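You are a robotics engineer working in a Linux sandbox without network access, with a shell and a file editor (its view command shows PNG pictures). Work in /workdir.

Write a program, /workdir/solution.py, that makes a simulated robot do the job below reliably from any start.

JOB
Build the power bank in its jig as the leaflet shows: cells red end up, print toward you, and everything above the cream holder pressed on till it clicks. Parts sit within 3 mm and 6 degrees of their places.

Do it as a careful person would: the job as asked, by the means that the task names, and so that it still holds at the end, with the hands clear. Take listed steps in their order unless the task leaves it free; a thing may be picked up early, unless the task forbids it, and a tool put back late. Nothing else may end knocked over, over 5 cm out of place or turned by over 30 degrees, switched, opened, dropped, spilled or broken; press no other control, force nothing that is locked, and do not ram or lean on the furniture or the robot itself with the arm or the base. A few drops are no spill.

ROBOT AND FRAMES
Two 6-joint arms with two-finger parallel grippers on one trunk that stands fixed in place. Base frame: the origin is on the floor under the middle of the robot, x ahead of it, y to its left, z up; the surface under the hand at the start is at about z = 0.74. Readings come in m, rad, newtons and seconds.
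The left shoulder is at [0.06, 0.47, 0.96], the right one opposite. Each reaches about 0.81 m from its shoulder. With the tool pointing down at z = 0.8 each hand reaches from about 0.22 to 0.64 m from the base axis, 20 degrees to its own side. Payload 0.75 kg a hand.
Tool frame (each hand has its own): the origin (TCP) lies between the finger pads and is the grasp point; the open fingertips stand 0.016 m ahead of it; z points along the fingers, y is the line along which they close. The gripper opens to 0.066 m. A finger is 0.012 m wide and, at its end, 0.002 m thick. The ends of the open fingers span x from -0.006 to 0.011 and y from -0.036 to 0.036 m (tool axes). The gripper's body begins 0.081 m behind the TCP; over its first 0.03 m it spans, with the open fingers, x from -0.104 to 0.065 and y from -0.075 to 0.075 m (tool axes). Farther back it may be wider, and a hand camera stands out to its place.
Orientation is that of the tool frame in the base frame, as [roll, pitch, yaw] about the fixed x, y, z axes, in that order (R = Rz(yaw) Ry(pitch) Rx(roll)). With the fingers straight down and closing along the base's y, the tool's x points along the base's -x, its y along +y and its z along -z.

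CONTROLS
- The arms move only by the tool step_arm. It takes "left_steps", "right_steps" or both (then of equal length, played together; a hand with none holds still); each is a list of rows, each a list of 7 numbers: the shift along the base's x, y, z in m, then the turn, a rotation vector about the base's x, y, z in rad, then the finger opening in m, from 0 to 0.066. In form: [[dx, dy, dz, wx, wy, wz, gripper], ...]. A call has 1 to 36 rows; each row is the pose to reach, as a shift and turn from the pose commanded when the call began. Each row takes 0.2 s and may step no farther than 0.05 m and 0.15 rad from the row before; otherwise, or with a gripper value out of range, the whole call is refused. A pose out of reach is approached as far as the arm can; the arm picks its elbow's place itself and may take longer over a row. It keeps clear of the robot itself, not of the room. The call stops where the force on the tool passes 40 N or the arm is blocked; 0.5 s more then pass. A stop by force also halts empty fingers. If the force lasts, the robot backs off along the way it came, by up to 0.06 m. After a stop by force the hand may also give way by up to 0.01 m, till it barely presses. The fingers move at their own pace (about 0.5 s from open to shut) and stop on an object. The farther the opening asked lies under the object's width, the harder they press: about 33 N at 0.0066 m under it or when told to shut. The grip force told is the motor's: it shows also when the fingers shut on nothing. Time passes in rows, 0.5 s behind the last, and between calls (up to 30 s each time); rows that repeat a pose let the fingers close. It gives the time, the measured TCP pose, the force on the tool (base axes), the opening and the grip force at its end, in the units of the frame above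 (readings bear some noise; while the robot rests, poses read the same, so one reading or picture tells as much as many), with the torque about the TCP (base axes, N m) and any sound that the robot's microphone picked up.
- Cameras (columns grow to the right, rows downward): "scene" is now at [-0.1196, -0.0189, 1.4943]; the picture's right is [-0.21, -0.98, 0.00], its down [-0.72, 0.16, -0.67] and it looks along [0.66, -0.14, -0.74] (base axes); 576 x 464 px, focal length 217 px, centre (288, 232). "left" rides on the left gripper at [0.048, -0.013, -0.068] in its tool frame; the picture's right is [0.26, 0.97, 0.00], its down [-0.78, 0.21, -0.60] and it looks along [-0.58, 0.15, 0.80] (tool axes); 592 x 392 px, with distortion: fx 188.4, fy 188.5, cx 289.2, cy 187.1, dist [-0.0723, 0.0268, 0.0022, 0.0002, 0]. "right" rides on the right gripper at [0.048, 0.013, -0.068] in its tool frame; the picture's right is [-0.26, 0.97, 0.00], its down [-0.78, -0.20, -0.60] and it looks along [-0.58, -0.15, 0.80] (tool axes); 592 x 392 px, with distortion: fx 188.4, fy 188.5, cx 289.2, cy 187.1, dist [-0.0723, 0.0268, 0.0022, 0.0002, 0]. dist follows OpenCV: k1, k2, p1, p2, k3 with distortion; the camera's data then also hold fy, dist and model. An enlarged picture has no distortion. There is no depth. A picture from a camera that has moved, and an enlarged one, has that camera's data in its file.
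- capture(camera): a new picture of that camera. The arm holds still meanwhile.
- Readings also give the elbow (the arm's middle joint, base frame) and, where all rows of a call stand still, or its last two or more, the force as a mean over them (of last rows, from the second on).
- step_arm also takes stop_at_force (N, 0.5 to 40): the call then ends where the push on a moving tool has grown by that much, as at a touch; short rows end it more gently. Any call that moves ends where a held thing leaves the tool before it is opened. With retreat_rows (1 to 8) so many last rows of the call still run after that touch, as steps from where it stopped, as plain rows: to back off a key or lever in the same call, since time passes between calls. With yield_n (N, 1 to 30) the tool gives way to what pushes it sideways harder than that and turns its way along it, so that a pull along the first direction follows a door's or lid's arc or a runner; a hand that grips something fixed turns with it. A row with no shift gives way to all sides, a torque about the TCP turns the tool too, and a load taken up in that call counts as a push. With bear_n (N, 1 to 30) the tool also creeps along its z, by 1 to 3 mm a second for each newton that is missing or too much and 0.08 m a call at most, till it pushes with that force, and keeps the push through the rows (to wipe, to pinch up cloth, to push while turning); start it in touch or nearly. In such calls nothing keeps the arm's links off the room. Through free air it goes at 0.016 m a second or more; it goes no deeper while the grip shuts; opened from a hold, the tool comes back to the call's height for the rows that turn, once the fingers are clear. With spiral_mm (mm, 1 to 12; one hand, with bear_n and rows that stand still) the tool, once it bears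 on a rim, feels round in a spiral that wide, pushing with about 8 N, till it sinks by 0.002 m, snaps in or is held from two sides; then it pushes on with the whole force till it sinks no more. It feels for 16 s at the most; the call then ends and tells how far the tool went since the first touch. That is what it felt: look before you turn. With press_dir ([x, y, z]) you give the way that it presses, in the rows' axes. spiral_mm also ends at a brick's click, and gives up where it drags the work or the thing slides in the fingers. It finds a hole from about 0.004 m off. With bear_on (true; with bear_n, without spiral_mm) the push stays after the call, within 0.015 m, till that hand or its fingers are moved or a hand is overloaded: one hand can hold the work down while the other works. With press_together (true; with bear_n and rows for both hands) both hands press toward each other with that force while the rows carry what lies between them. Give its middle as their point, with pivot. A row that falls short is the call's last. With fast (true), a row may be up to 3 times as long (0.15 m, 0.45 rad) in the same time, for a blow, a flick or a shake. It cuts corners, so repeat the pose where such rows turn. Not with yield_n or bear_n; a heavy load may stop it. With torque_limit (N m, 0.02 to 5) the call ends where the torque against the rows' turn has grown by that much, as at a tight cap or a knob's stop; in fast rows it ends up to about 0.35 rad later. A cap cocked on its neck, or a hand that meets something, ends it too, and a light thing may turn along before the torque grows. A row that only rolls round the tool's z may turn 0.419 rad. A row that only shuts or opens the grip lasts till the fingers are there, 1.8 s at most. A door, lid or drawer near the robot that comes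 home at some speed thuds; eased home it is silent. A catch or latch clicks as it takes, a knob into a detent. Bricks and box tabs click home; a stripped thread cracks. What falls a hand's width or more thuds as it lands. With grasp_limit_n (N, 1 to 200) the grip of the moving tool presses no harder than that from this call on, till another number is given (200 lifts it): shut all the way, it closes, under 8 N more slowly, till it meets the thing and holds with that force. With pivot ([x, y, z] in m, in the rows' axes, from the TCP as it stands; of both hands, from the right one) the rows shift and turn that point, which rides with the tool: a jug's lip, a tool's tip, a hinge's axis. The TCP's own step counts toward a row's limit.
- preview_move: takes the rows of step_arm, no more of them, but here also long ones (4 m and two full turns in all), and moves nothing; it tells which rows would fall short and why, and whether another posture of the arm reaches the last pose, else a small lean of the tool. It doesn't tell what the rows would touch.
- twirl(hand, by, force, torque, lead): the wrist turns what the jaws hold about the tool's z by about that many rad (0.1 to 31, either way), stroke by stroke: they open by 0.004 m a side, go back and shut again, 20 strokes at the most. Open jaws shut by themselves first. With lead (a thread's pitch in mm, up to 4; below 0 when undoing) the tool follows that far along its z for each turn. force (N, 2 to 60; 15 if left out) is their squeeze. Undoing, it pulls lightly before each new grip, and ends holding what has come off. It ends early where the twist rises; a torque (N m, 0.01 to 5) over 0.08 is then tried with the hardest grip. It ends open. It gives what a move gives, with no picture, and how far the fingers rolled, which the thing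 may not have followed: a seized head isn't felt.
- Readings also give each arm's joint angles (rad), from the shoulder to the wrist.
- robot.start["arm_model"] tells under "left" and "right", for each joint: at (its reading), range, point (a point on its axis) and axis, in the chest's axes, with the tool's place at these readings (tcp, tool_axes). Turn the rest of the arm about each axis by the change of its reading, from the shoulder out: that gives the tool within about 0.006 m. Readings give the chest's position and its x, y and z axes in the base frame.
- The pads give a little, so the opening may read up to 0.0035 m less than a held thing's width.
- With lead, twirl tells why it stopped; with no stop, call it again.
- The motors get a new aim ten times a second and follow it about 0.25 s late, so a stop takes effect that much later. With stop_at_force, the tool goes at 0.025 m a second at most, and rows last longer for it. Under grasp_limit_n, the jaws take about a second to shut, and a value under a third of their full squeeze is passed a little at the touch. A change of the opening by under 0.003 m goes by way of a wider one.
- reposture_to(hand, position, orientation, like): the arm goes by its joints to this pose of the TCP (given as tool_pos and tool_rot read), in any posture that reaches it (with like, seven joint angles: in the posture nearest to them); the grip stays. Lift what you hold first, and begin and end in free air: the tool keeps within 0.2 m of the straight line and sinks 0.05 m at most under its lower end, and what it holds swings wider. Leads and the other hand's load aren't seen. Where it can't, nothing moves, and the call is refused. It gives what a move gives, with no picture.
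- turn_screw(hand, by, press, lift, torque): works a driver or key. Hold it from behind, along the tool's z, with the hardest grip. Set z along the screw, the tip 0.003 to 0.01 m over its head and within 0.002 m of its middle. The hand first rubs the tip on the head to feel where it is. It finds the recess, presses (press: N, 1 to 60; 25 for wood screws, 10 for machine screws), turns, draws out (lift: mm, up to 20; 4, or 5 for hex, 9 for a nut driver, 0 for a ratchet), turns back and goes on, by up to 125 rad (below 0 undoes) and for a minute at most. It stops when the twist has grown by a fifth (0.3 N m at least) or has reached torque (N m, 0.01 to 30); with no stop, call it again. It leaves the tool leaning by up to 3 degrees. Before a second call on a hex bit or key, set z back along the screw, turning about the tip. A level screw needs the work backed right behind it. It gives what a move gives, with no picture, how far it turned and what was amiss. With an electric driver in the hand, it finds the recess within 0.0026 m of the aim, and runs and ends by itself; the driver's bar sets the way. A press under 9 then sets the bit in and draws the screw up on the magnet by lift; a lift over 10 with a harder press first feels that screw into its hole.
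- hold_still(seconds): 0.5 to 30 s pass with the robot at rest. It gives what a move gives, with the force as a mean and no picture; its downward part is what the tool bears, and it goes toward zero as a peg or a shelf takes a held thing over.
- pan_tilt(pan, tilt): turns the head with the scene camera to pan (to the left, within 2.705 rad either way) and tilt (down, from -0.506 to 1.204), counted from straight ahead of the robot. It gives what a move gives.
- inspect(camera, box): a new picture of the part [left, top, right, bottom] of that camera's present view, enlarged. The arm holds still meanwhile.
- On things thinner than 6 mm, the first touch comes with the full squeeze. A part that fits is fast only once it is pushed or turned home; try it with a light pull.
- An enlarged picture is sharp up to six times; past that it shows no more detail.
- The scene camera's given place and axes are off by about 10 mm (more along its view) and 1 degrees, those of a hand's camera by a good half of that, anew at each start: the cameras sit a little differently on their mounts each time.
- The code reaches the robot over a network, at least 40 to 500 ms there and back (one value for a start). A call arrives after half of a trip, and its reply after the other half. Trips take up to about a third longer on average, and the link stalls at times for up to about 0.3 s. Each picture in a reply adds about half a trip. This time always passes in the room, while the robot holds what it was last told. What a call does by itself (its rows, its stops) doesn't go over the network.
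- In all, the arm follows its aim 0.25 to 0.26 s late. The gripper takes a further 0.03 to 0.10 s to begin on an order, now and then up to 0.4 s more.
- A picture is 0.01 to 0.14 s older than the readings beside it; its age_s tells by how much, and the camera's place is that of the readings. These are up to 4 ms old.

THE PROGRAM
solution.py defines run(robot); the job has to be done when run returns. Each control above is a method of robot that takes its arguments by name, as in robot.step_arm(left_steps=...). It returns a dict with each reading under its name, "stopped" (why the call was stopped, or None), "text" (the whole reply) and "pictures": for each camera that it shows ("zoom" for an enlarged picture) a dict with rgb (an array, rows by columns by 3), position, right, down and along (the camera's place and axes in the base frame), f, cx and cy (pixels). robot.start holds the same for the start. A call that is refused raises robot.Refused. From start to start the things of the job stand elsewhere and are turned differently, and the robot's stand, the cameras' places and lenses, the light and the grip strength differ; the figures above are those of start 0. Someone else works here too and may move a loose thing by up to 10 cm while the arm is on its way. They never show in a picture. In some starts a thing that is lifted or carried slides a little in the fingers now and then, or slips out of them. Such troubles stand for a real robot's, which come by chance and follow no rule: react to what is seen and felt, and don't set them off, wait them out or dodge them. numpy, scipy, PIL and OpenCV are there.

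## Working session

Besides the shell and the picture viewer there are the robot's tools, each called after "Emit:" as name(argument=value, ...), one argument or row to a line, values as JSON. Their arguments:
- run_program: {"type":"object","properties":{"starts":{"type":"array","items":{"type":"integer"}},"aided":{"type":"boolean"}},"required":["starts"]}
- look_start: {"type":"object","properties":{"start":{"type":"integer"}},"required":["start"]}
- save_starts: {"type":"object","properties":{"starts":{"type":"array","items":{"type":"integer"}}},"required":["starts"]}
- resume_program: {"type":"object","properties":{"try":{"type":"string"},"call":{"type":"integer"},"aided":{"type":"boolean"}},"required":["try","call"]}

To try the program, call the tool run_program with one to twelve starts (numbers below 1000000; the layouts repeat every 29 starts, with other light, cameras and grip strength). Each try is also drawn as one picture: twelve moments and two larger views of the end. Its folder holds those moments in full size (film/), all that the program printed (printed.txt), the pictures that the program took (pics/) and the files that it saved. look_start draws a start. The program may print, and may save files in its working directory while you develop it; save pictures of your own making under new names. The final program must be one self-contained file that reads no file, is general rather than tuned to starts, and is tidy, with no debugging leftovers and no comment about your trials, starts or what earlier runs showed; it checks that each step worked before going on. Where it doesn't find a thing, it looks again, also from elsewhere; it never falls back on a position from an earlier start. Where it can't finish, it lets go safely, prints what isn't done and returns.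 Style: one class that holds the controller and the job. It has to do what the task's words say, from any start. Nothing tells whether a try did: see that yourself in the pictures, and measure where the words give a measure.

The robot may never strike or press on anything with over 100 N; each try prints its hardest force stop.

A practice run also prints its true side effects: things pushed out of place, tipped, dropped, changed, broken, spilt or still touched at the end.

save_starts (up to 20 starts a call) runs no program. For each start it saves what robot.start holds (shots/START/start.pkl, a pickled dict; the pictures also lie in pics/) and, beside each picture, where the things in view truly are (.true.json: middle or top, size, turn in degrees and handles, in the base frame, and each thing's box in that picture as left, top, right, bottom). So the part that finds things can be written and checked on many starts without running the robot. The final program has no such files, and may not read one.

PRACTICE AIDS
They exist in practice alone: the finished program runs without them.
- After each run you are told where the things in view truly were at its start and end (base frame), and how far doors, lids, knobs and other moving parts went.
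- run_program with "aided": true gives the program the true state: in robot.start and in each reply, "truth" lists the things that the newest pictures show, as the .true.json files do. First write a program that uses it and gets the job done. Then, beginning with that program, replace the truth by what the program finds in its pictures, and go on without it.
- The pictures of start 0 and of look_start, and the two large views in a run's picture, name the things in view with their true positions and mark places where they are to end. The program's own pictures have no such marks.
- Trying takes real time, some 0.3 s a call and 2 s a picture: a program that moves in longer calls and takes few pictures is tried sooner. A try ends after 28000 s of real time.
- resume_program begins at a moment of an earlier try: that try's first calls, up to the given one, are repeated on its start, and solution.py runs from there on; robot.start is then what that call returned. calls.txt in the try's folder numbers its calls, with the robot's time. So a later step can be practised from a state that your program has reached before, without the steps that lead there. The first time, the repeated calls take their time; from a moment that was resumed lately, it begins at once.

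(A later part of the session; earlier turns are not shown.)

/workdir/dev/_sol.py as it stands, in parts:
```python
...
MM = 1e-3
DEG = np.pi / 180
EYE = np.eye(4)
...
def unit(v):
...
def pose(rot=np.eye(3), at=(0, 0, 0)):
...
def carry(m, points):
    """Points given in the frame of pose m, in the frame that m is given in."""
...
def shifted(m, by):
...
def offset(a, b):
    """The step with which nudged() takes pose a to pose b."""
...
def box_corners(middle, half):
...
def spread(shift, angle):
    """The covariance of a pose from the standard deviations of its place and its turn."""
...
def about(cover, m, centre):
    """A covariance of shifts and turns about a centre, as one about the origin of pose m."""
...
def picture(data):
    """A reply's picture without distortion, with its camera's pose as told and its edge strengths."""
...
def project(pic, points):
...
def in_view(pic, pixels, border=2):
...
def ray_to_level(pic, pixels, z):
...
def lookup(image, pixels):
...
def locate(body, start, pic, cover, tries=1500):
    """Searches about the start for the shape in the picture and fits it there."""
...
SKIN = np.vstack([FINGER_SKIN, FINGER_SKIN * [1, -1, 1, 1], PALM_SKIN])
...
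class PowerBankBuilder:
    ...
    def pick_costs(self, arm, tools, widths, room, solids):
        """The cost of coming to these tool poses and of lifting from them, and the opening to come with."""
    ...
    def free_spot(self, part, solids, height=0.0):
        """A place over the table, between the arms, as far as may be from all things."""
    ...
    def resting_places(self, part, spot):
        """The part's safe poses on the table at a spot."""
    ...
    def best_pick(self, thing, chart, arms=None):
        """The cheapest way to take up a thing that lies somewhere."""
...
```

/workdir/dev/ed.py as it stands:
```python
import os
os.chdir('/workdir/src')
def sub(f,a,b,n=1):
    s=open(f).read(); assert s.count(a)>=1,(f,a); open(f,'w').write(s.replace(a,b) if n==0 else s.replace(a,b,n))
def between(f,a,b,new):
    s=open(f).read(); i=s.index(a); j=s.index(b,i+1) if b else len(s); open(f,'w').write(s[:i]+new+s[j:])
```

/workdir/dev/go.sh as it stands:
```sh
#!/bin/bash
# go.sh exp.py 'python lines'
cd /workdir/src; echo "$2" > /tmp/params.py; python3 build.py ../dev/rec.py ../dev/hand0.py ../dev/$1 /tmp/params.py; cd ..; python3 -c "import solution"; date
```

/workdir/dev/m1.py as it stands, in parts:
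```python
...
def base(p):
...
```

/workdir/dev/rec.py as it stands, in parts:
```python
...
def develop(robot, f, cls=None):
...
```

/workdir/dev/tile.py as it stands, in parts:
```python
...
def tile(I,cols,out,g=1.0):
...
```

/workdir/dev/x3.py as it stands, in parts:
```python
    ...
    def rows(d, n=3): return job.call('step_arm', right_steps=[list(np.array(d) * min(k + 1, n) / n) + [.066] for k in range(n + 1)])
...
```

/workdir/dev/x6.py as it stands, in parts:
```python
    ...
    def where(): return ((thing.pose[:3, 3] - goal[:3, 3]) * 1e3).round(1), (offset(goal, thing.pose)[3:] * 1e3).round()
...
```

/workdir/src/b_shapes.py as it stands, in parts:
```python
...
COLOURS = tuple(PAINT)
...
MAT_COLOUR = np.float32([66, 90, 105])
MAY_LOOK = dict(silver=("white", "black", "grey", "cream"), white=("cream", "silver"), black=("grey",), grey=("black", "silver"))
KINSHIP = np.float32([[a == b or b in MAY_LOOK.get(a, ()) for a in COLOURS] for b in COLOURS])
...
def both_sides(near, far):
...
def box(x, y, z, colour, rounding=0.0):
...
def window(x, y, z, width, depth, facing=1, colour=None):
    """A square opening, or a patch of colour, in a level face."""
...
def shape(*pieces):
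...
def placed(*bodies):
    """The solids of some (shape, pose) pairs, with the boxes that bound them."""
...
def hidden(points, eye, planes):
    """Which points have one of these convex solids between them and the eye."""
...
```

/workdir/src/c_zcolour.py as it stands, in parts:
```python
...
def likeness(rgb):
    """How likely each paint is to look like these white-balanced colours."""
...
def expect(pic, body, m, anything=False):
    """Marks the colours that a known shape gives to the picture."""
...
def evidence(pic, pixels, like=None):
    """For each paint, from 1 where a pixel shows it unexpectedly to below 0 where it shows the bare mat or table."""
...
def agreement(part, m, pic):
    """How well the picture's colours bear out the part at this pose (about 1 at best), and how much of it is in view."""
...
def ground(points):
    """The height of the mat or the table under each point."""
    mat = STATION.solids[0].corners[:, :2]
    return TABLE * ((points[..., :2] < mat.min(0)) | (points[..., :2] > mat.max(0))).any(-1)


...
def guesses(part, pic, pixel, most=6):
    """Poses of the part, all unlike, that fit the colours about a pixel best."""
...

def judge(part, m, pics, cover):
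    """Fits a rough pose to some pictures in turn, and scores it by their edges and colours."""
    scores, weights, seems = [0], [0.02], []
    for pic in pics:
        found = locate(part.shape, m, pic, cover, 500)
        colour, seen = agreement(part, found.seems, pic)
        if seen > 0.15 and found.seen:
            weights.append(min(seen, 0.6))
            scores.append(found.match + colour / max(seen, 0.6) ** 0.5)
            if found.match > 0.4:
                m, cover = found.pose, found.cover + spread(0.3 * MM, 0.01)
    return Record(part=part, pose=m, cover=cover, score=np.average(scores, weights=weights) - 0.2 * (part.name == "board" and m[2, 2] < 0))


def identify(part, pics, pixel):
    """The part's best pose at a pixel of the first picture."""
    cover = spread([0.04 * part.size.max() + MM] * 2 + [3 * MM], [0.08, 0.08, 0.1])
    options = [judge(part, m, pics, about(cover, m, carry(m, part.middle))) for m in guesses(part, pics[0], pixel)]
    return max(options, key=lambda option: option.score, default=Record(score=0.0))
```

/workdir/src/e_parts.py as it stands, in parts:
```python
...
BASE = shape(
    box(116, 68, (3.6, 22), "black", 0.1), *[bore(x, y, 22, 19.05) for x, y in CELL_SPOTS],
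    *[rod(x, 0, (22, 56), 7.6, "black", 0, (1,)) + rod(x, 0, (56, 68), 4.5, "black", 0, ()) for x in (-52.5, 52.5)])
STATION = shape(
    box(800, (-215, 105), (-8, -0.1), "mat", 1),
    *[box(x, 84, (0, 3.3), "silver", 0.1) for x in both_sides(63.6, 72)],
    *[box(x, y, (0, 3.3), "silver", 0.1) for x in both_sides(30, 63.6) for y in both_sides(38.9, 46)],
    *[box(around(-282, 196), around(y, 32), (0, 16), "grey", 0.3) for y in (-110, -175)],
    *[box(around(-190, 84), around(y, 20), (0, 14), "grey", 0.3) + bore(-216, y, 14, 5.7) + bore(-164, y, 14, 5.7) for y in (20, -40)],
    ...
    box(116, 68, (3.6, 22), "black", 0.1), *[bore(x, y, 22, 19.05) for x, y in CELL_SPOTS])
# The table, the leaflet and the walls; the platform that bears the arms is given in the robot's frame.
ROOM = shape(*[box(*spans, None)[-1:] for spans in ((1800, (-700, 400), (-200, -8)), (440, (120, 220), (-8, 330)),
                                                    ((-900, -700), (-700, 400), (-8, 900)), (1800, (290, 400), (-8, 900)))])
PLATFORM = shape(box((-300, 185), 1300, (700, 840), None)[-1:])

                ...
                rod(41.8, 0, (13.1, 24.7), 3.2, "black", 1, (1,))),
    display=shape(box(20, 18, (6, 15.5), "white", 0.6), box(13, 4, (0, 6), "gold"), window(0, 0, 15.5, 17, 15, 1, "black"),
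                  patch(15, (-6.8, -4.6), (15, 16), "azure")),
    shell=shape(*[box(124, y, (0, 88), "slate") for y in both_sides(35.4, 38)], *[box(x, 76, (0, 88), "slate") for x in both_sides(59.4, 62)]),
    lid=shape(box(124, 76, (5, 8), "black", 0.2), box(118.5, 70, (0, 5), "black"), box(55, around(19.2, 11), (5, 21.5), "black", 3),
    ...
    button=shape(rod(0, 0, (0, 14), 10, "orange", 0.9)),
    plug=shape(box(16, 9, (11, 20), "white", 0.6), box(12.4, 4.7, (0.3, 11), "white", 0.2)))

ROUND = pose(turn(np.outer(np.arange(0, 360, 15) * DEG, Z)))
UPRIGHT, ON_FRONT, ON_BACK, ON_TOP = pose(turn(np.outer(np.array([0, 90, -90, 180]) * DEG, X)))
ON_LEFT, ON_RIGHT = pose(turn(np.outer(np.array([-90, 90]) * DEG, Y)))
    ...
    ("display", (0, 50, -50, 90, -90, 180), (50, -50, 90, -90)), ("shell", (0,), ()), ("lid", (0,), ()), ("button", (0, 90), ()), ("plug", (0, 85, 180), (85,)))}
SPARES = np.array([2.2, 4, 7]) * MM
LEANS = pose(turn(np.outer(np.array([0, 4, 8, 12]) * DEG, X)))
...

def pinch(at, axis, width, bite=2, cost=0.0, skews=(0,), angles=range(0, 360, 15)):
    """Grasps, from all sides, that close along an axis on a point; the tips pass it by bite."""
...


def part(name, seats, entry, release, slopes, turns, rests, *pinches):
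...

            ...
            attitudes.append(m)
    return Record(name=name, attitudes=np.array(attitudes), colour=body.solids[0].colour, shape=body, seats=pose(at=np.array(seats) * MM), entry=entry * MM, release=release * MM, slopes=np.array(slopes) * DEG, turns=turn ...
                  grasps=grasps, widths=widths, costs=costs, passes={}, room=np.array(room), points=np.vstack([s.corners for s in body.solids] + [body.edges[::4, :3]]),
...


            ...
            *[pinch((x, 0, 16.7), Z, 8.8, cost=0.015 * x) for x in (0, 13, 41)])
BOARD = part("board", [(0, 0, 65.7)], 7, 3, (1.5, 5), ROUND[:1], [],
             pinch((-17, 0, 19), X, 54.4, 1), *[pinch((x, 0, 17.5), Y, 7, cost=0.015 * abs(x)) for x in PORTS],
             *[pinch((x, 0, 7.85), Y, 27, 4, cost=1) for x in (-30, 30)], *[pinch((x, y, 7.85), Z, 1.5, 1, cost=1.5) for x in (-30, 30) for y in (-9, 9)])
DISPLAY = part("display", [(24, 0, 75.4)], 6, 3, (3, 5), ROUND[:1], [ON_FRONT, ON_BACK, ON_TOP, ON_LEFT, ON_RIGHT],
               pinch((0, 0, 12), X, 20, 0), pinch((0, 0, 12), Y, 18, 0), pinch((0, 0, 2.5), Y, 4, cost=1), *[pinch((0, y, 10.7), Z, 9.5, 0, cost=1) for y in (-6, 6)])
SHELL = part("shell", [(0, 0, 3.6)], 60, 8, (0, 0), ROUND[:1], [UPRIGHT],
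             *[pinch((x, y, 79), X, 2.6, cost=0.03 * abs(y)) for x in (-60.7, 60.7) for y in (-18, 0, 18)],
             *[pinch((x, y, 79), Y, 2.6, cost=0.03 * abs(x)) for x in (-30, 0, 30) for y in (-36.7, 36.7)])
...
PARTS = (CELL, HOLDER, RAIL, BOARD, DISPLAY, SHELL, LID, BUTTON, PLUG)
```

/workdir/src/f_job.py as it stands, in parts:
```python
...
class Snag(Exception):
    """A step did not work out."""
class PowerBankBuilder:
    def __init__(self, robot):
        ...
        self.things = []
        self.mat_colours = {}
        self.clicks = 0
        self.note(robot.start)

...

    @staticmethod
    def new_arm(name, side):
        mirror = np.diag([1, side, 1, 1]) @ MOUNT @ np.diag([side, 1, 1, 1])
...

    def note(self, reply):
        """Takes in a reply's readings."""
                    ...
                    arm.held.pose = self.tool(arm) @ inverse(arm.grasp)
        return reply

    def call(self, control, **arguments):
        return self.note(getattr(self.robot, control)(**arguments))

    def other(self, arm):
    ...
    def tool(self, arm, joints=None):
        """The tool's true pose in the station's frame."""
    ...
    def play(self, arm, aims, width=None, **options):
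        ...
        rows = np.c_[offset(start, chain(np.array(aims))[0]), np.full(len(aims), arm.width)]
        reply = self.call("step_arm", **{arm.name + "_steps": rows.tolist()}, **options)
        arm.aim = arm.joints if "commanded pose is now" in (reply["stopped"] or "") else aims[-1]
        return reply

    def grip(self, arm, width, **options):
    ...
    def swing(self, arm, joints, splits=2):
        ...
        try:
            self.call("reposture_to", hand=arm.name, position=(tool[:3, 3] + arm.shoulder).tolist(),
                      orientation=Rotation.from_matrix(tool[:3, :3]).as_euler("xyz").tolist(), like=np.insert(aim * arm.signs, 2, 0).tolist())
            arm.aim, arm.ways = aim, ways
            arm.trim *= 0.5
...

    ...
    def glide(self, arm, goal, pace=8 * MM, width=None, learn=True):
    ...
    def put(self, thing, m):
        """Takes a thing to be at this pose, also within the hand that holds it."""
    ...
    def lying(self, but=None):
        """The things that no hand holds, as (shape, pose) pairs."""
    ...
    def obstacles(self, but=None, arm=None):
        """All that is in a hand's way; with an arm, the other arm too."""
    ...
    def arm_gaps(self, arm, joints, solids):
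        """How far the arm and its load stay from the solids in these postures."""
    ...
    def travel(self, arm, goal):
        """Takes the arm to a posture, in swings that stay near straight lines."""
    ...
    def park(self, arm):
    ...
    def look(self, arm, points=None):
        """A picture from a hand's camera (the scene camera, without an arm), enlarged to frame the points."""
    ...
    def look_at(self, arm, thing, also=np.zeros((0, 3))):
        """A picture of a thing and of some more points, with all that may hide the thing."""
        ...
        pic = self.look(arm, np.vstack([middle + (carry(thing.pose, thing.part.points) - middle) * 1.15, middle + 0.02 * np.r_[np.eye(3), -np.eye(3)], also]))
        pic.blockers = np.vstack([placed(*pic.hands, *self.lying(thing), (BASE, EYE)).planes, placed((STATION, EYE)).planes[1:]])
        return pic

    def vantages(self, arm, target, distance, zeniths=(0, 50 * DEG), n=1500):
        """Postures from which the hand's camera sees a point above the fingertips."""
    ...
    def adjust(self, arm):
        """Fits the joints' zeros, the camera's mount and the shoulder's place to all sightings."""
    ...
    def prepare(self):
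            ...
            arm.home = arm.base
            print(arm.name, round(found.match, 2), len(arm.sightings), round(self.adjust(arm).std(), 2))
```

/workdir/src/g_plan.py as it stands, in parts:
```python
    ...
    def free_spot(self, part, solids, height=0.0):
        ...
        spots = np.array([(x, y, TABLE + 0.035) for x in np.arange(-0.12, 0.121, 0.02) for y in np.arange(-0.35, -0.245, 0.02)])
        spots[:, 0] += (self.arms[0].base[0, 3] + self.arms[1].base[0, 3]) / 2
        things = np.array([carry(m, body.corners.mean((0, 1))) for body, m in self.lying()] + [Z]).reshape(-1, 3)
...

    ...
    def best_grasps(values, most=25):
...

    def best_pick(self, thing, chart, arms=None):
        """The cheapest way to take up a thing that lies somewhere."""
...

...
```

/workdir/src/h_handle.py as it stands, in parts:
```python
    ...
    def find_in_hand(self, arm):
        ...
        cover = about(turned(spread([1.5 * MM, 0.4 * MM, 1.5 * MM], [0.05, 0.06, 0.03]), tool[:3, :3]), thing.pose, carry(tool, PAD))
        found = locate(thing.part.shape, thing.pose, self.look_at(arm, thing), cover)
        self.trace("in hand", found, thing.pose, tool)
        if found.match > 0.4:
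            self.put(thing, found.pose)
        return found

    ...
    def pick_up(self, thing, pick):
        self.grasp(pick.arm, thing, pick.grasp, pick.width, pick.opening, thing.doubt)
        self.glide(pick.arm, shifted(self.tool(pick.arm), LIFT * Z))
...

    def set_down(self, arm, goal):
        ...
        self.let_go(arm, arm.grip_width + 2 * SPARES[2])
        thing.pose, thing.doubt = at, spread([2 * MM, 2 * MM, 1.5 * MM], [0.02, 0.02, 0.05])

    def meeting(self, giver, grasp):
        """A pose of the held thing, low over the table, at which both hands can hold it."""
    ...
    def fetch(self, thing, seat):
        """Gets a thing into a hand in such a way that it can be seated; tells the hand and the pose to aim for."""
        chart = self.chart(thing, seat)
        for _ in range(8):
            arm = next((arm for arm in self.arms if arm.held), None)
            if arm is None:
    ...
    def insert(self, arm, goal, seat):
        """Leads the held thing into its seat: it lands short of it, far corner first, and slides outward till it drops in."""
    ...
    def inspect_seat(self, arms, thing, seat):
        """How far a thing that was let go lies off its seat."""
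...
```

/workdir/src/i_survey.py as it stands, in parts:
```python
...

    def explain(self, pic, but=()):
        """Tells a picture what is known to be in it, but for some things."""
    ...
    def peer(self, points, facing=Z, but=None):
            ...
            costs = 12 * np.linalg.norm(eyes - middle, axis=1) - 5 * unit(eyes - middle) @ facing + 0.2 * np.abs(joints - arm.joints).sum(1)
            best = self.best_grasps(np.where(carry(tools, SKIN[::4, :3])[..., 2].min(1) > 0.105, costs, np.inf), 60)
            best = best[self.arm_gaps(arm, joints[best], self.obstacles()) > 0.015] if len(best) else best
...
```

View /workdir/pics/a.png

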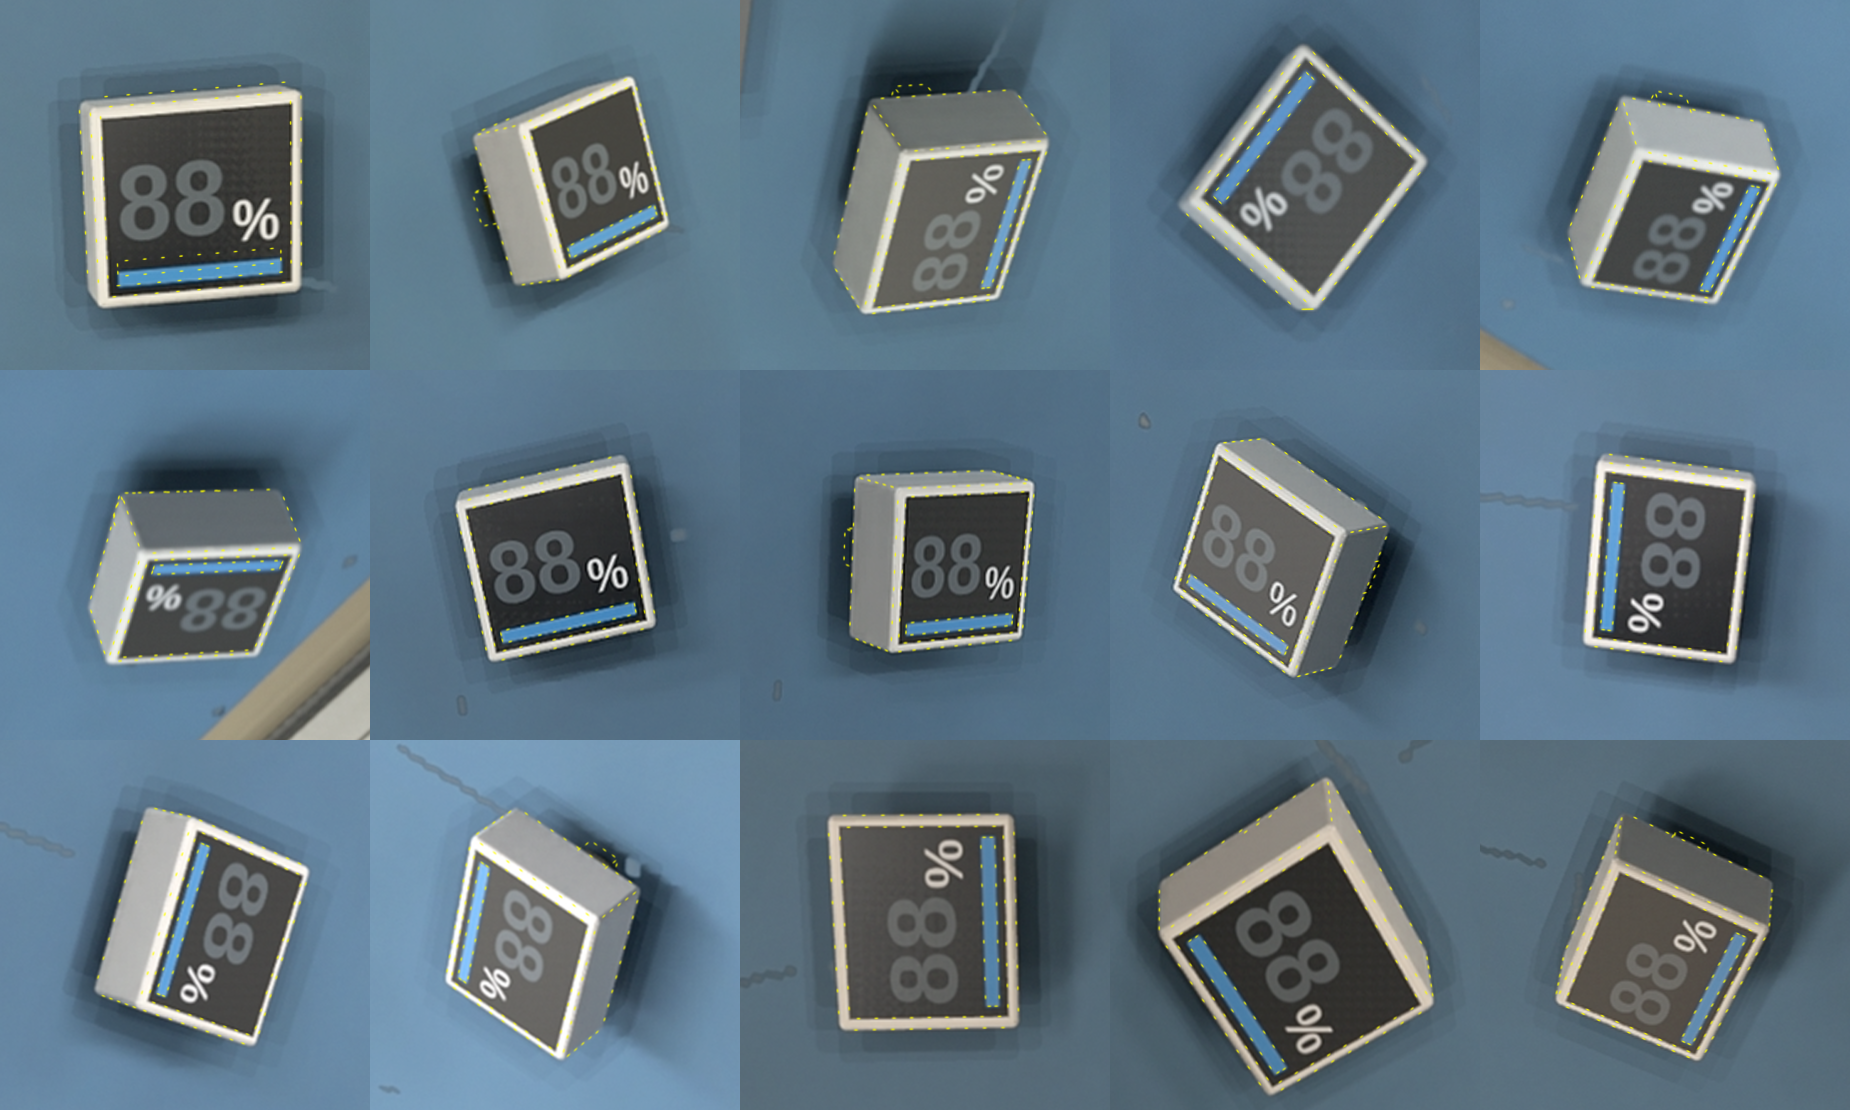

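```bash
cd /workdir/dev; export OMP_NUM_THREADS=1; python3 - <<'E'
from ed import *
between('e_parts.py','    display=shape(','    shell=shape(','''    display=shape(box(20, 18, (6.5, 15.5), "white", 0.7), box(12.5, 4, (0, 6.5), "black"), window(0, 0, 15.5, 17.8, 15.85, 1, "black"),
                  window(0, -6.4, 15.5, 15.8, 1.4, 1, "azure")),
''')
sub('e_parts.py','box(16, 9, (11, 20), "white", 0.6), box(12.4, 4.7, (0.3, 11), "white", 0.2)','box(16, 9, (12, 20), "white", 0.8), box(12, 4.6, (0.5, 12), "white", 0.2)')
sub('e_parts.py','both_sides(35.4, 38)','both_sides(35.6, 38)'); sub('e_parts.py','both_sides(59.4, 62)','both_sides(59.6, 62)')
sub('b_shapes.py','black=("grey",), grey=("black", "silver"))','black=("grey",), grey=("black", "silver"), slate=("black",))')
between('c_zcolour.py','def judge(',None,'''def judge(part, m, pics, cover):
    """Fits a rough pose to some pictures in turn, and scores it by their edges and colours."""
    scores, weights = [0], [0.02]
    cover = about(cover, m, carry(m, part.middle))
    for pic in pics:
        found = locate(part.shape, m, pic, cover, 500)
        colour, seen = agreement(part, found.seems, pic)
        if seen > 0.15 and found.seen:
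            weights.append(min(seen, 0.6) * (1 if pic.name == "scene" else 2))
            scores.append(found.match + colour / max(seen, 0.6) ** 0.5)
            if found.match > 0.4:
                m, cover = found.pose, found.cover + spread(0.3 * MM, 0.01)
    score = np.average(scores, weights=weights) - 0.2 * (part.name == "board" and m[2, 2] < 0)
    return Record(part=part, pose=m, cover=cover, score=score, seen=sum(weights), mishaps=0, seated=False, faced=False)


def identify(part, pics, pixel):
    """The part's best pose at a pixel of the first picture."""
    cover = spread([0.04 * part.size.max() + MM] * 2 + [3 * MM], [0.08, 0.08, 0.1])
    options = [judge(part, m, pics, cover) for m in guesses(part, pics[0], pixel)]
    best = max(options, key=lambda option: option.score, default=Record(score=0.0))
    if best.score and len(part.turns) == 1:
        options.append(judge(part, best.pose @ HALF_TURN, pics, spread(MM, 0.03)))
    return max(options, key=lambda option: option.score, default=best)


def face_colours(pic, m, points, normal):
    """The colours at points of a face of something at pose m, if the picture shows them well."""
    points, eye = carry(m, points), pic.pose[:3, 3]
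    pixels = project(pic, points)[0]
    seen = in_view(pic, pixels) & (unit(eye - points) @ m[:3, :3] @ normal > 0.3) & ~hidden(points, eye, pic.blockers)
    return lookup(pic.smooth, pixels[seen]) + 8 if seen.mean() > 0.6 else None


def faces_right(part, m, pic):
    """Whether the shell's print or the display's stripe is where pose m has it; None if the picture doesn't tell."""
    if part is DISPLAY:
        both = [face_colours(pic, each, STRIPE, Z) for each in (m, m @ HALF_TURN)]
        blues = [np.median(np.log(colours[:, 2] / colours[:, 0])) for colours in both if colours is not None]
        print("   blues", np.round(blues, 2))
        return blues[0] > blues[1] if len(blues) == 2 and np.ptp(blues) > 0.25 else None
    for each in (m, m @ HALF_TURN):
        colours = face_colours(pic, each, PRINT, -Y)
        if colours is not None:
            light = np.log(colours.mean(1))
            contrast = np.percentile(np.abs(light[3:] - light[:-3]), 85)
            print("   contrast %.3f" % contrast)
            return (contrast > 0.04) == (each is m)
    return None
''')
sub('e_parts.py','UPRIGHT, ON_FRONT','''HALF_TURN = ROUND[12]
STRIPE = np.array([(x, -6.4, 15.5) for x in np.linspace(-7, 7, 15)]) * MM
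PRINT = np.array([(x, -38, z) for z in range(44, 62, 2) for x in np.linspace(-30, 30, 100)]) * MM
UPRIGHT, ON_FRONT''')
between('i_survey.py','    def explain(',None,'''    def explain(self, pic, but=None):
        """Tells a picture what is known to be in it, but for one thing."""
        known = self.lying(but) + [(BASE, EYE)]
        pic.gain = np.float32(MAT_COLOUR / np.median(self.mat_colours.get(pic.name, [MAT_COLOUR]), axis=0))
        pic.blockers = np.vstack([placed(*pic.hands, *known).planes, placed((FIXTURES, EYE)).planes])
        pic.cover = about(spread(1.5 * MM, 0.003), EYE, -0.1 * Y)
        pic.expected[:] = 0
        expect(pic, MAT, EYE)
        pic.expected |= np.uint16(2) * (cv2.erode(pic.expected, np.ones((13, 13))) == 0)
        for body, m in known + [(FIXTURES, EYE)]:
            expect(pic, body, m)
        for body, m in pic.hands + [(WALLS, EYE), (PLATFORM, self.room)]:
            expect(pic, body, m, True)
        return pic

    def overview(self):
        """Pictures of the whole table from the scene camera."""
        for arm in self.arms:
            self.park(arm)
        return [self.look(None, box_corners((self.midline + x, -0.13, 0.01), (0.2, 0.27, 0.02))) for x in (-0.34, 0, 0.34)]

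    def peer(self, points, facing=Z, but=None):
        """A near picture of some points, if may be from the side that they face, by a hand that stays high over the table."""
        middle, options = points.mean(0), []
        hiders, solids = placed(*self.lying(but), (BASE, EYE)).planes, self.obstacles()
        nearest = max(0.19, 1.1 * np.ptp(points, axis=0).max())
        for arm in self.arms:
            joints = np.vstack([self.vantages(arm, middle, nearest + more, (0, 65 * DEG), 700) for more in (0, 0.04, 0.09, 0.16)])
            tools = self.tool(arm, joints)
            eyes = (tools @ arm.eye)[:, :3, 3]
            costs = 12 * np.linalg.norm(eyes - middle, axis=1) - 5 * unit(eyes - middle) @ facing + 0.2 * np.abs(joints - arm.joints).sum(1)
            best = cheapest(np.where(carry(tools, SKIN[::4, :3])[..., 2].min(1) > 0.105, costs, np.inf), 60)
            best = best[self.arm_gaps(arm, joints[best], solids) > 0.015] if len(best) else best
            options += [(costs[i] + 4 * hidden(points, eyes[i], hiders).mean(), arm, joints[i]) for i in best]
        if not options:
            raise Snag("no camera gets near enough")
        _, arm, joints = min(options, key=lambda option: option[0])
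        self.park(self.other(arm))
        self.travel(arm, joints)
        return self.look(arm, points)

    def loose(self, part=None):
        return [thing for thing in self.things if not thing.seated and part in (None, thing.part)]

    def missing(self):
        return [part for part in PARTS if sum(thing.part is part for thing in self.things) < len(part.seats)]

    def forget(self, thing):
        self.things = [each for each in self.things if each is not thing]

    def recognise(self, pics, more, least):
        """Looks in some pictures for the missing parts, with more pictures to bear them out.

        It adds those that score high enough to the things, and tells the doubtful places with their parts' size."""
        grids, doubts = [], []
        for pic in pics + more:
            self.explain(pic)
        for pic in pics:
            pixels = np.moveaxis(np.mgrid[1:pic.size[1] - 1:2, 1:pic.size[0] - 1:2][::-1], 0, -1).astype(float)
            spots = ray_to_level(pic, pixels, 0.01)
            near = (np.abs(spots[..., 0]) < 0.7) & (spots[..., 1] > -0.45) & (spots[..., 1] < 0.15)
            grids.append(Record(pic=pic, pixels=pixels, spots=spots, near=near, like=likeness(pic.smooth[1:-1:2, 1:-1:2] * pic.gain)))
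        for colour in ("slate", "cream", "teal", "red", "green", "black", "orange", "white"):
            tried = []
            while len(tried) < 4 and (kinds := [part for part in self.missing() if part.colour == colour]):
                size, seeds = min(part.size.max() for part in kinds), []
                for grid in grids:
                    sharp = grid.pic.f / np.median(project(grid.pic, grid.spots[::20, ::20])[1])
                    shown = np.maximum(evidence(grid.pic, grid.pixels, grid.like)[..., COLOURS.index(colour)], 0) * grid.near
                    blur = cv2.GaussianBlur(shown, (0, 0), 0.1 * size * sharp, borderType=cv2.BORDER_CONSTANT)
                    for spot in tried:
                        blur[np.linalg.norm(grid.spots - spot, axis=2) < 0.5 * size] = 0
                    at = np.unravel_index(blur.argmax(), blur.shape)
                    seeds.append((blur[at], grid.pic, grid.pixels[at], grid.spots[at]))
                strength, first, pixel, spot = max(seeds, key=lambda seed: seed[0])
                if strength < 0.06:
                    break
                views = [first] + [pic for pic in pics + more if pic is not first and in_view(pic, project(pic, spot)[0], -20)][:2]
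                found = max((identify(part, views, pixel) for part in kinds), key=lambda each: each.score)
                print("    ", first.name, colour, "%.2f" % strength, (spot * 1e3).round(), "%.2f" % found.score, found.part.name if found.score else "")
                if found.score < least:
                    tried.append(spot)
                    doubts += [(found.score, carry(found.pose, found.part.middle), size)] if found.score > 0.3 else []
                    continue
                self.things.append(found)
                for pic in pics + more:
                    expect(pic, found.part.shape, found.pose)
                    pic.blockers = np.vstack([pic.blockers, placed((found.part.shape, found.pose)).planes])
        return [doubt[1:] for doubt in sorted(doubts, key=lambda doubt: -doubt[0])]

    def check_things(self, pics):
        """Forgets the loose things that the pictures no longer show where they were."""
        for thing in self.loose():
            middle = carry(thing.pose, thing.part.middle)
            views = [self.explain(pic, thing) for pic in pics if in_view(pic, project(pic, middle)[0], 10)][:1]
            check = judge(thing.part, thing.pose, views, spread(MM, 0.02))
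            if check.seen > 0.4 and check.score < 0.6:
                print("   gone", thing.part.name, "%.2f" % check.score)
                self.forget(thing)

    def survey(self, part):
        """Brings the knowledge of the loose things up to date, and searches hard for a part that is needed now."""
        pics = self.overview()
        self.check_things(pics)
        if self.missing() and (len(self.things) < self.most_found or not self.loose(part)):
            for spot, size in self.recognise(pics, [], 1.25):
                if self.missing() and all(np.linalg.norm(carry(thing.pose, thing.part.middle) - spot) > 0.5 * size for thing in self.loose()):
                    self.recognise([self.peer(box_corners(spot, [0.8 * size + 0.02] * 2 + [0.01]))], pics, 0.85)
            for x, y in ((x, y) for x in (0.1, 0.3, 0.48, -0.1, -0.3, -0.48) for y in (-0.03, -0.24)):
                if self.missing():
                    self.recognise([self.peer(box_corners((self.midline + x, y, 0), (0.12, 0.12, 0.01)))], pics, 1.0)
            self.most_found = len(self.things)
        return pics

    def examine(self, thing, scene):
        """Makes sure from near by how a thing lies."""
        part, middle = thing.part, carry(thing.pose, thing.part.middle)
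        pic = self.peer(box_corners(middle, part.size.max() / 2 + np.array([0.02, 0.02, 0])), unit(Z + 0.5 * unit(middle * [1, 1, 0] + 0.6 * Y) * -1), thing)
        views = [self.explain(each, thing) for each in [pic] + scene if in_view(each, project(each, middle)[0], 10)][:2]
        found = max(judge(part, thing.pose, views, spread(3 * MM, 0.06)), identify(part, views, project(pic, middle)[0]), key=lambda each: each.score)
        print("   examined", part.name, "%.2f" % found.score, (offset(thing.pose, found.pose) * 1e3).round(1), "tilt %.0f" % (np.arccos(found.pose[2, 2]) / DEG))
        if found.score < 0.75:
            self.forget(thing)
            raise Snag("the %s is not where it was" % part.name)
        thing.pose, thing.cover, thing.faced = found.pose, found.cover, False
        self.face(thing, pic)
        if part is SHELL:
            for m in sorted((thing.pose, thing.pose @ HALF_TURN), key=lambda m: m[:3, 1] @ unit(middle - self.arms[int(middle[0] < self.midline)].base[:3, 3]), reverse=True):
                if not thing.faced:
                    self.face(thing, self.explain(self.peer(carry(m, box_corners((0, -0.038, 0.05), (0.04, 0, 0.025))), -m[:3, 1], thing), thing))

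    def face(self, thing, pic):
        """Tells the front of the shell or the display from its back, if the picture shows which is which."""
        right = faces_right(thing.part, thing.pose, pic) if thing.part in (SHELL, DISPLAY) and not thing.faced else None
        if right is not None:
            thing.faced = True
            self.put(thing, thing.pose if right else thing.pose @ HALF_TURN)
''')
sub('i_survey.py','placed((STATION, EYE)).planes[1:]','placed((FIXTURES, EYE)).planes')
sub('f_job.py','placed((STATION, EYE)).planes[1:]','placed((FIXTURES, EYE)).planes')
sub('e_parts.py','# The table, the leaflet','MAT, FIXTURES = shape(STATION.solids[:1]), shape(STATION.solids[1:])\n# The table, the leaflet')
sub('e_parts.py','PLATFORM = ','WALLS = shape(ROOM.solids[1:])\nPLATFORM = ')
sub('c_zcolour.py','STATION.solids[0].corners[:, :2]','MAT.corners[0, :, :2]')
between('g_plan.py','    @staticmethod\n    def best_grasps','    def best_pick','')
for f in ('g_plan.py','h_handle.py'): sub(f,'self.best_grasps(','cheapest(',0)
sub('e_parts.py','def pinch(','''def cheapest(costs, most=25):
    order = np.argsort(costs)[:most]
    return order[np.isfinite(costs[order])]


def pinch(''')
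sub('f_job.py',"        self.mat_colours = {}\n","        self.mat_colours = {}\n        self.most_found = np.inf\n")
sub('f_job.py',"round(self.adjust(arm).std(), 2))","round(self.adjust(arm).std(), 2))\n        self.midline = np.mean([arm.home[0, 3] for arm in self.arms])")
sub('g_plan.py',"(self.arms[0].base[0, 3] + self.arms[1].base[0, 3]) / 2","self.midline")
E
grep -n "__eq__\| in (" ../src/*.py | grep "part in\|part not in\|arm in arms"
```

```text
../src/h_handle.py:232:        if clear[0] and part not in (CELL, HOLDER):
../src/i_survey.py:54:        return [thing for thing in self.things if not thing.seated and part in (None, thing.part)]
../src/i_survey.py:145:        right = faces_right(thing.part, thing.pose, pic) if thing.part in (SHELL, DISPLAY) and not thing.faced else None
```

```bash
cd /workdir/dev; export OMP_NUM_THREADS=1; python3 - <<'E'
from ed import *
sub('h_handle.py','''        found = locate(thing.part.shape, thing.pose, self.look_at(arm, thing), cover)
        self.trace("in hand", found, thing.pose, tool)
        if found.match > 0.4:
            self.put(thing, found.pose)
''','''        pic = self.look_at(arm, thing)
        found = locate(thing.part.shape, thing.pose, pic, cover)
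        self.trace("in hand", found, thing.pose, tool)
        if found.match > 0.4:
            self.put(thing, found.pose)
            self.face(thing, pic)
''')
sub('h_handle.py','pick.opening, thing.doubt)','pick.opening, spread(2.5 * MM, 0.04))')
sub('h_handle.py','thing.pose, thing.doubt = at, spread([2 * MM, 2 * MM, 1.5 * MM], [0.02, 0.02, 0.05])','thing.pose = at')
sub('h_handle.py','''        for _ in range(8):
            arm = next''','''        print("  chart", chart.values.min(1).round(1))
        for _ in range(8):
            arm = next''')
sub('f_job.py','''        return self.note(getattr(self.robot, control)(**arguments))
''','''        reply = self.note(getattr(self.robot, control)(**arguments))
        for arm in self.arms:
            if arm.held and arm.opening < 0.6 * arm.grip_width - 2 * MM:
                thing, arm.held = arm.held, None
                self.forget(thing)
                raise Snag("the %s slipped out of the fingers" % thing.part.name)
        return reply
''')
sub('f_job.py','''        arm.aim = arm.joints if "commanded pose is now" in (reply["stopped"] or "") else aims[-1]
        return reply
''','''        return reply
''')
sub('f_job.py','''        reply = self.call("step_arm", **{arm.name + "_steps": rows.tolist()}, **options)
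''','''        reply = self.call("step_arm", arm, aims[-1], **{arm.name + "_steps": rows.tolist()}, **options)
''')
sub('f_job.py','''    def call(self, control, **arguments):
        reply = self.note(getattr(self.robot, control)(**arguments))
''','''    def call(self, control, mover=None, aim=None, **arguments):
        """Runs one of the robot's controls, keeping track of the moving arm's aim and of what the hands hold."""
        reply = self.note(getattr(self.robot, control)(**arguments))
        if mover:
            mover.aim = mover.joints if "commanded pose is now" in (reply["stopped"] or "") else aim
''')
sub('f_job.py','self.call("reposture_to", hand','self.call("reposture_to", arm, aim, hand')
sub('f_job.py','arm.aim, arm.ways = aim, ways','arm.ways = ways')
open('j_job.py','w').write('''    # ------------------------------------------------------------ the job

    def secure(self, arm, thing, seat, clicks):
        """Presses a thing that lies in its seat till it clicks."""
        part = thing.part
        self.inspect_seat((arm,), thing, seat)
        thing.seated = True
        for point in part.presses * 2:
            if self.clicks > clicks:
                break
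            self.press(arm, carry(thing.pose, np.array(point) * MM), (6, 12, 18, 24, 30))
            self.inspect_seat((arm,), thing, seat)

    def mount(self, part, seat):
        """Finds a part, brings it to its seat and makes it fast there."""
        scene = self.survey(part)
        things = self.loose(part)
        if not things:
            raise Snag("no %s is to be seen" % part.name)
        if len(things) > 1:
            chart = self.chart(things[0], seat)
            things.sort(key=lambda thing: self.best_pick(thing, chart).cost + 2 * thing.mishaps)
        thing = things[0]
        self.examine(thing, scene)
        arm, goal = self.fetch(thing, seat)
        thing.mishaps += 1
        clicks = self.clicks
        self.insert(arm, goal, seat)
        self.secure(arm, thing, seat, clicks)

    def free_hands(self):
        """Sets down what a hand still holds."""
        for arm in self.arms:
            if arm.held:
                self.glide(arm, shifted(self.tool(arm), 0.02 * Z))
                self.rest(arm)

    def steps(self):
        """The parts and their seats in the leaflet's order, those far from the nearer arm first."""
        shoulder = min((arm.home[:3, 3] for arm in self.arms), key=np.linalg.norm)
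        return [(part, seat) for part in PARTS for seat in sorted(part.seats, key=lambda seat: -np.linalg.norm(seat[:3, 3] - shoulder))]

    def step(self, part, seat):
        for _ in range(4):
            try:
                self.mount(part, seat)
                return True
            except Snag as snag:
                print("Snag: %s." % snag)
                self.free_hands()
            finally:
                for arm in self.arms:
                    arm.base = arm.home
        return False
''')
sub('h_handle.py','    def meeting(','''    def rest(self, arm):
        """Sets the held thing down in any way that is safe."""
        part, solids = arm.held.part, self.obstacles()
        goals = (self.resting_places(part, self.free_spot(part, solids))[:, None] @ part.turns).reshape(-1, 4, 4)
        costs = self.pick_costs(arm, shifted(goals @ arm.grasp, MM * Z), np.full(len(goals), arm.grip_width), np.tile(SPARES[:, None], len(goals)), solids)[0]
        self.set_down(arm, goals[costs.argmin()])

    def meeting(''')
sub('e_parts.py','SPARES = ','''# Where the fingertips press a part home.
PRESSES = dict(rail=[(-26, 0, 21), (26, 0, 21)], board=[(3, 0, 23)], display=[(0, 0, 15.5)], shell=[(0, -36.7, 88), (0, 36.7, 88)],
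               lid=[(0, -12, 8)], button=[(0, 0, 14)], plug=[(0, 0, 20)])
SPARES = ''')
sub('e_parts.py','return Record(name=name, attitudes','return Record(name=name, presses=PRESSES.get(name, []), attitudes')
sub('e_parts.py','ROUND[:1], [],\n','ROUND[:1], [UPRIGHT],\n')
E
cat > x9.py <<'E'
def exp(job):
    job.prepare()
    for part, seat in job.steps():
        if part.name in SKIP: continue
        print('==', part.name, (seat[:3, 3] * 1e3).round(), 'call', job.robot.n, 'real %.0f' % (time.time() - job.robot.t0))
        if not job.step(part, seat): break
        if part.name == LAST: break
    for arm in job.arms: job.park(arm)
    job.look(None, box_corners((0, 0, .05), (.08, .05, .06)))
    print('\n' * 40)
def run(robot): develop(robot, exp)
E
./go.sh x9.py "SKIP=('cell',); LAST='display'"
```

```text
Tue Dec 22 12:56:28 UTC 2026
```

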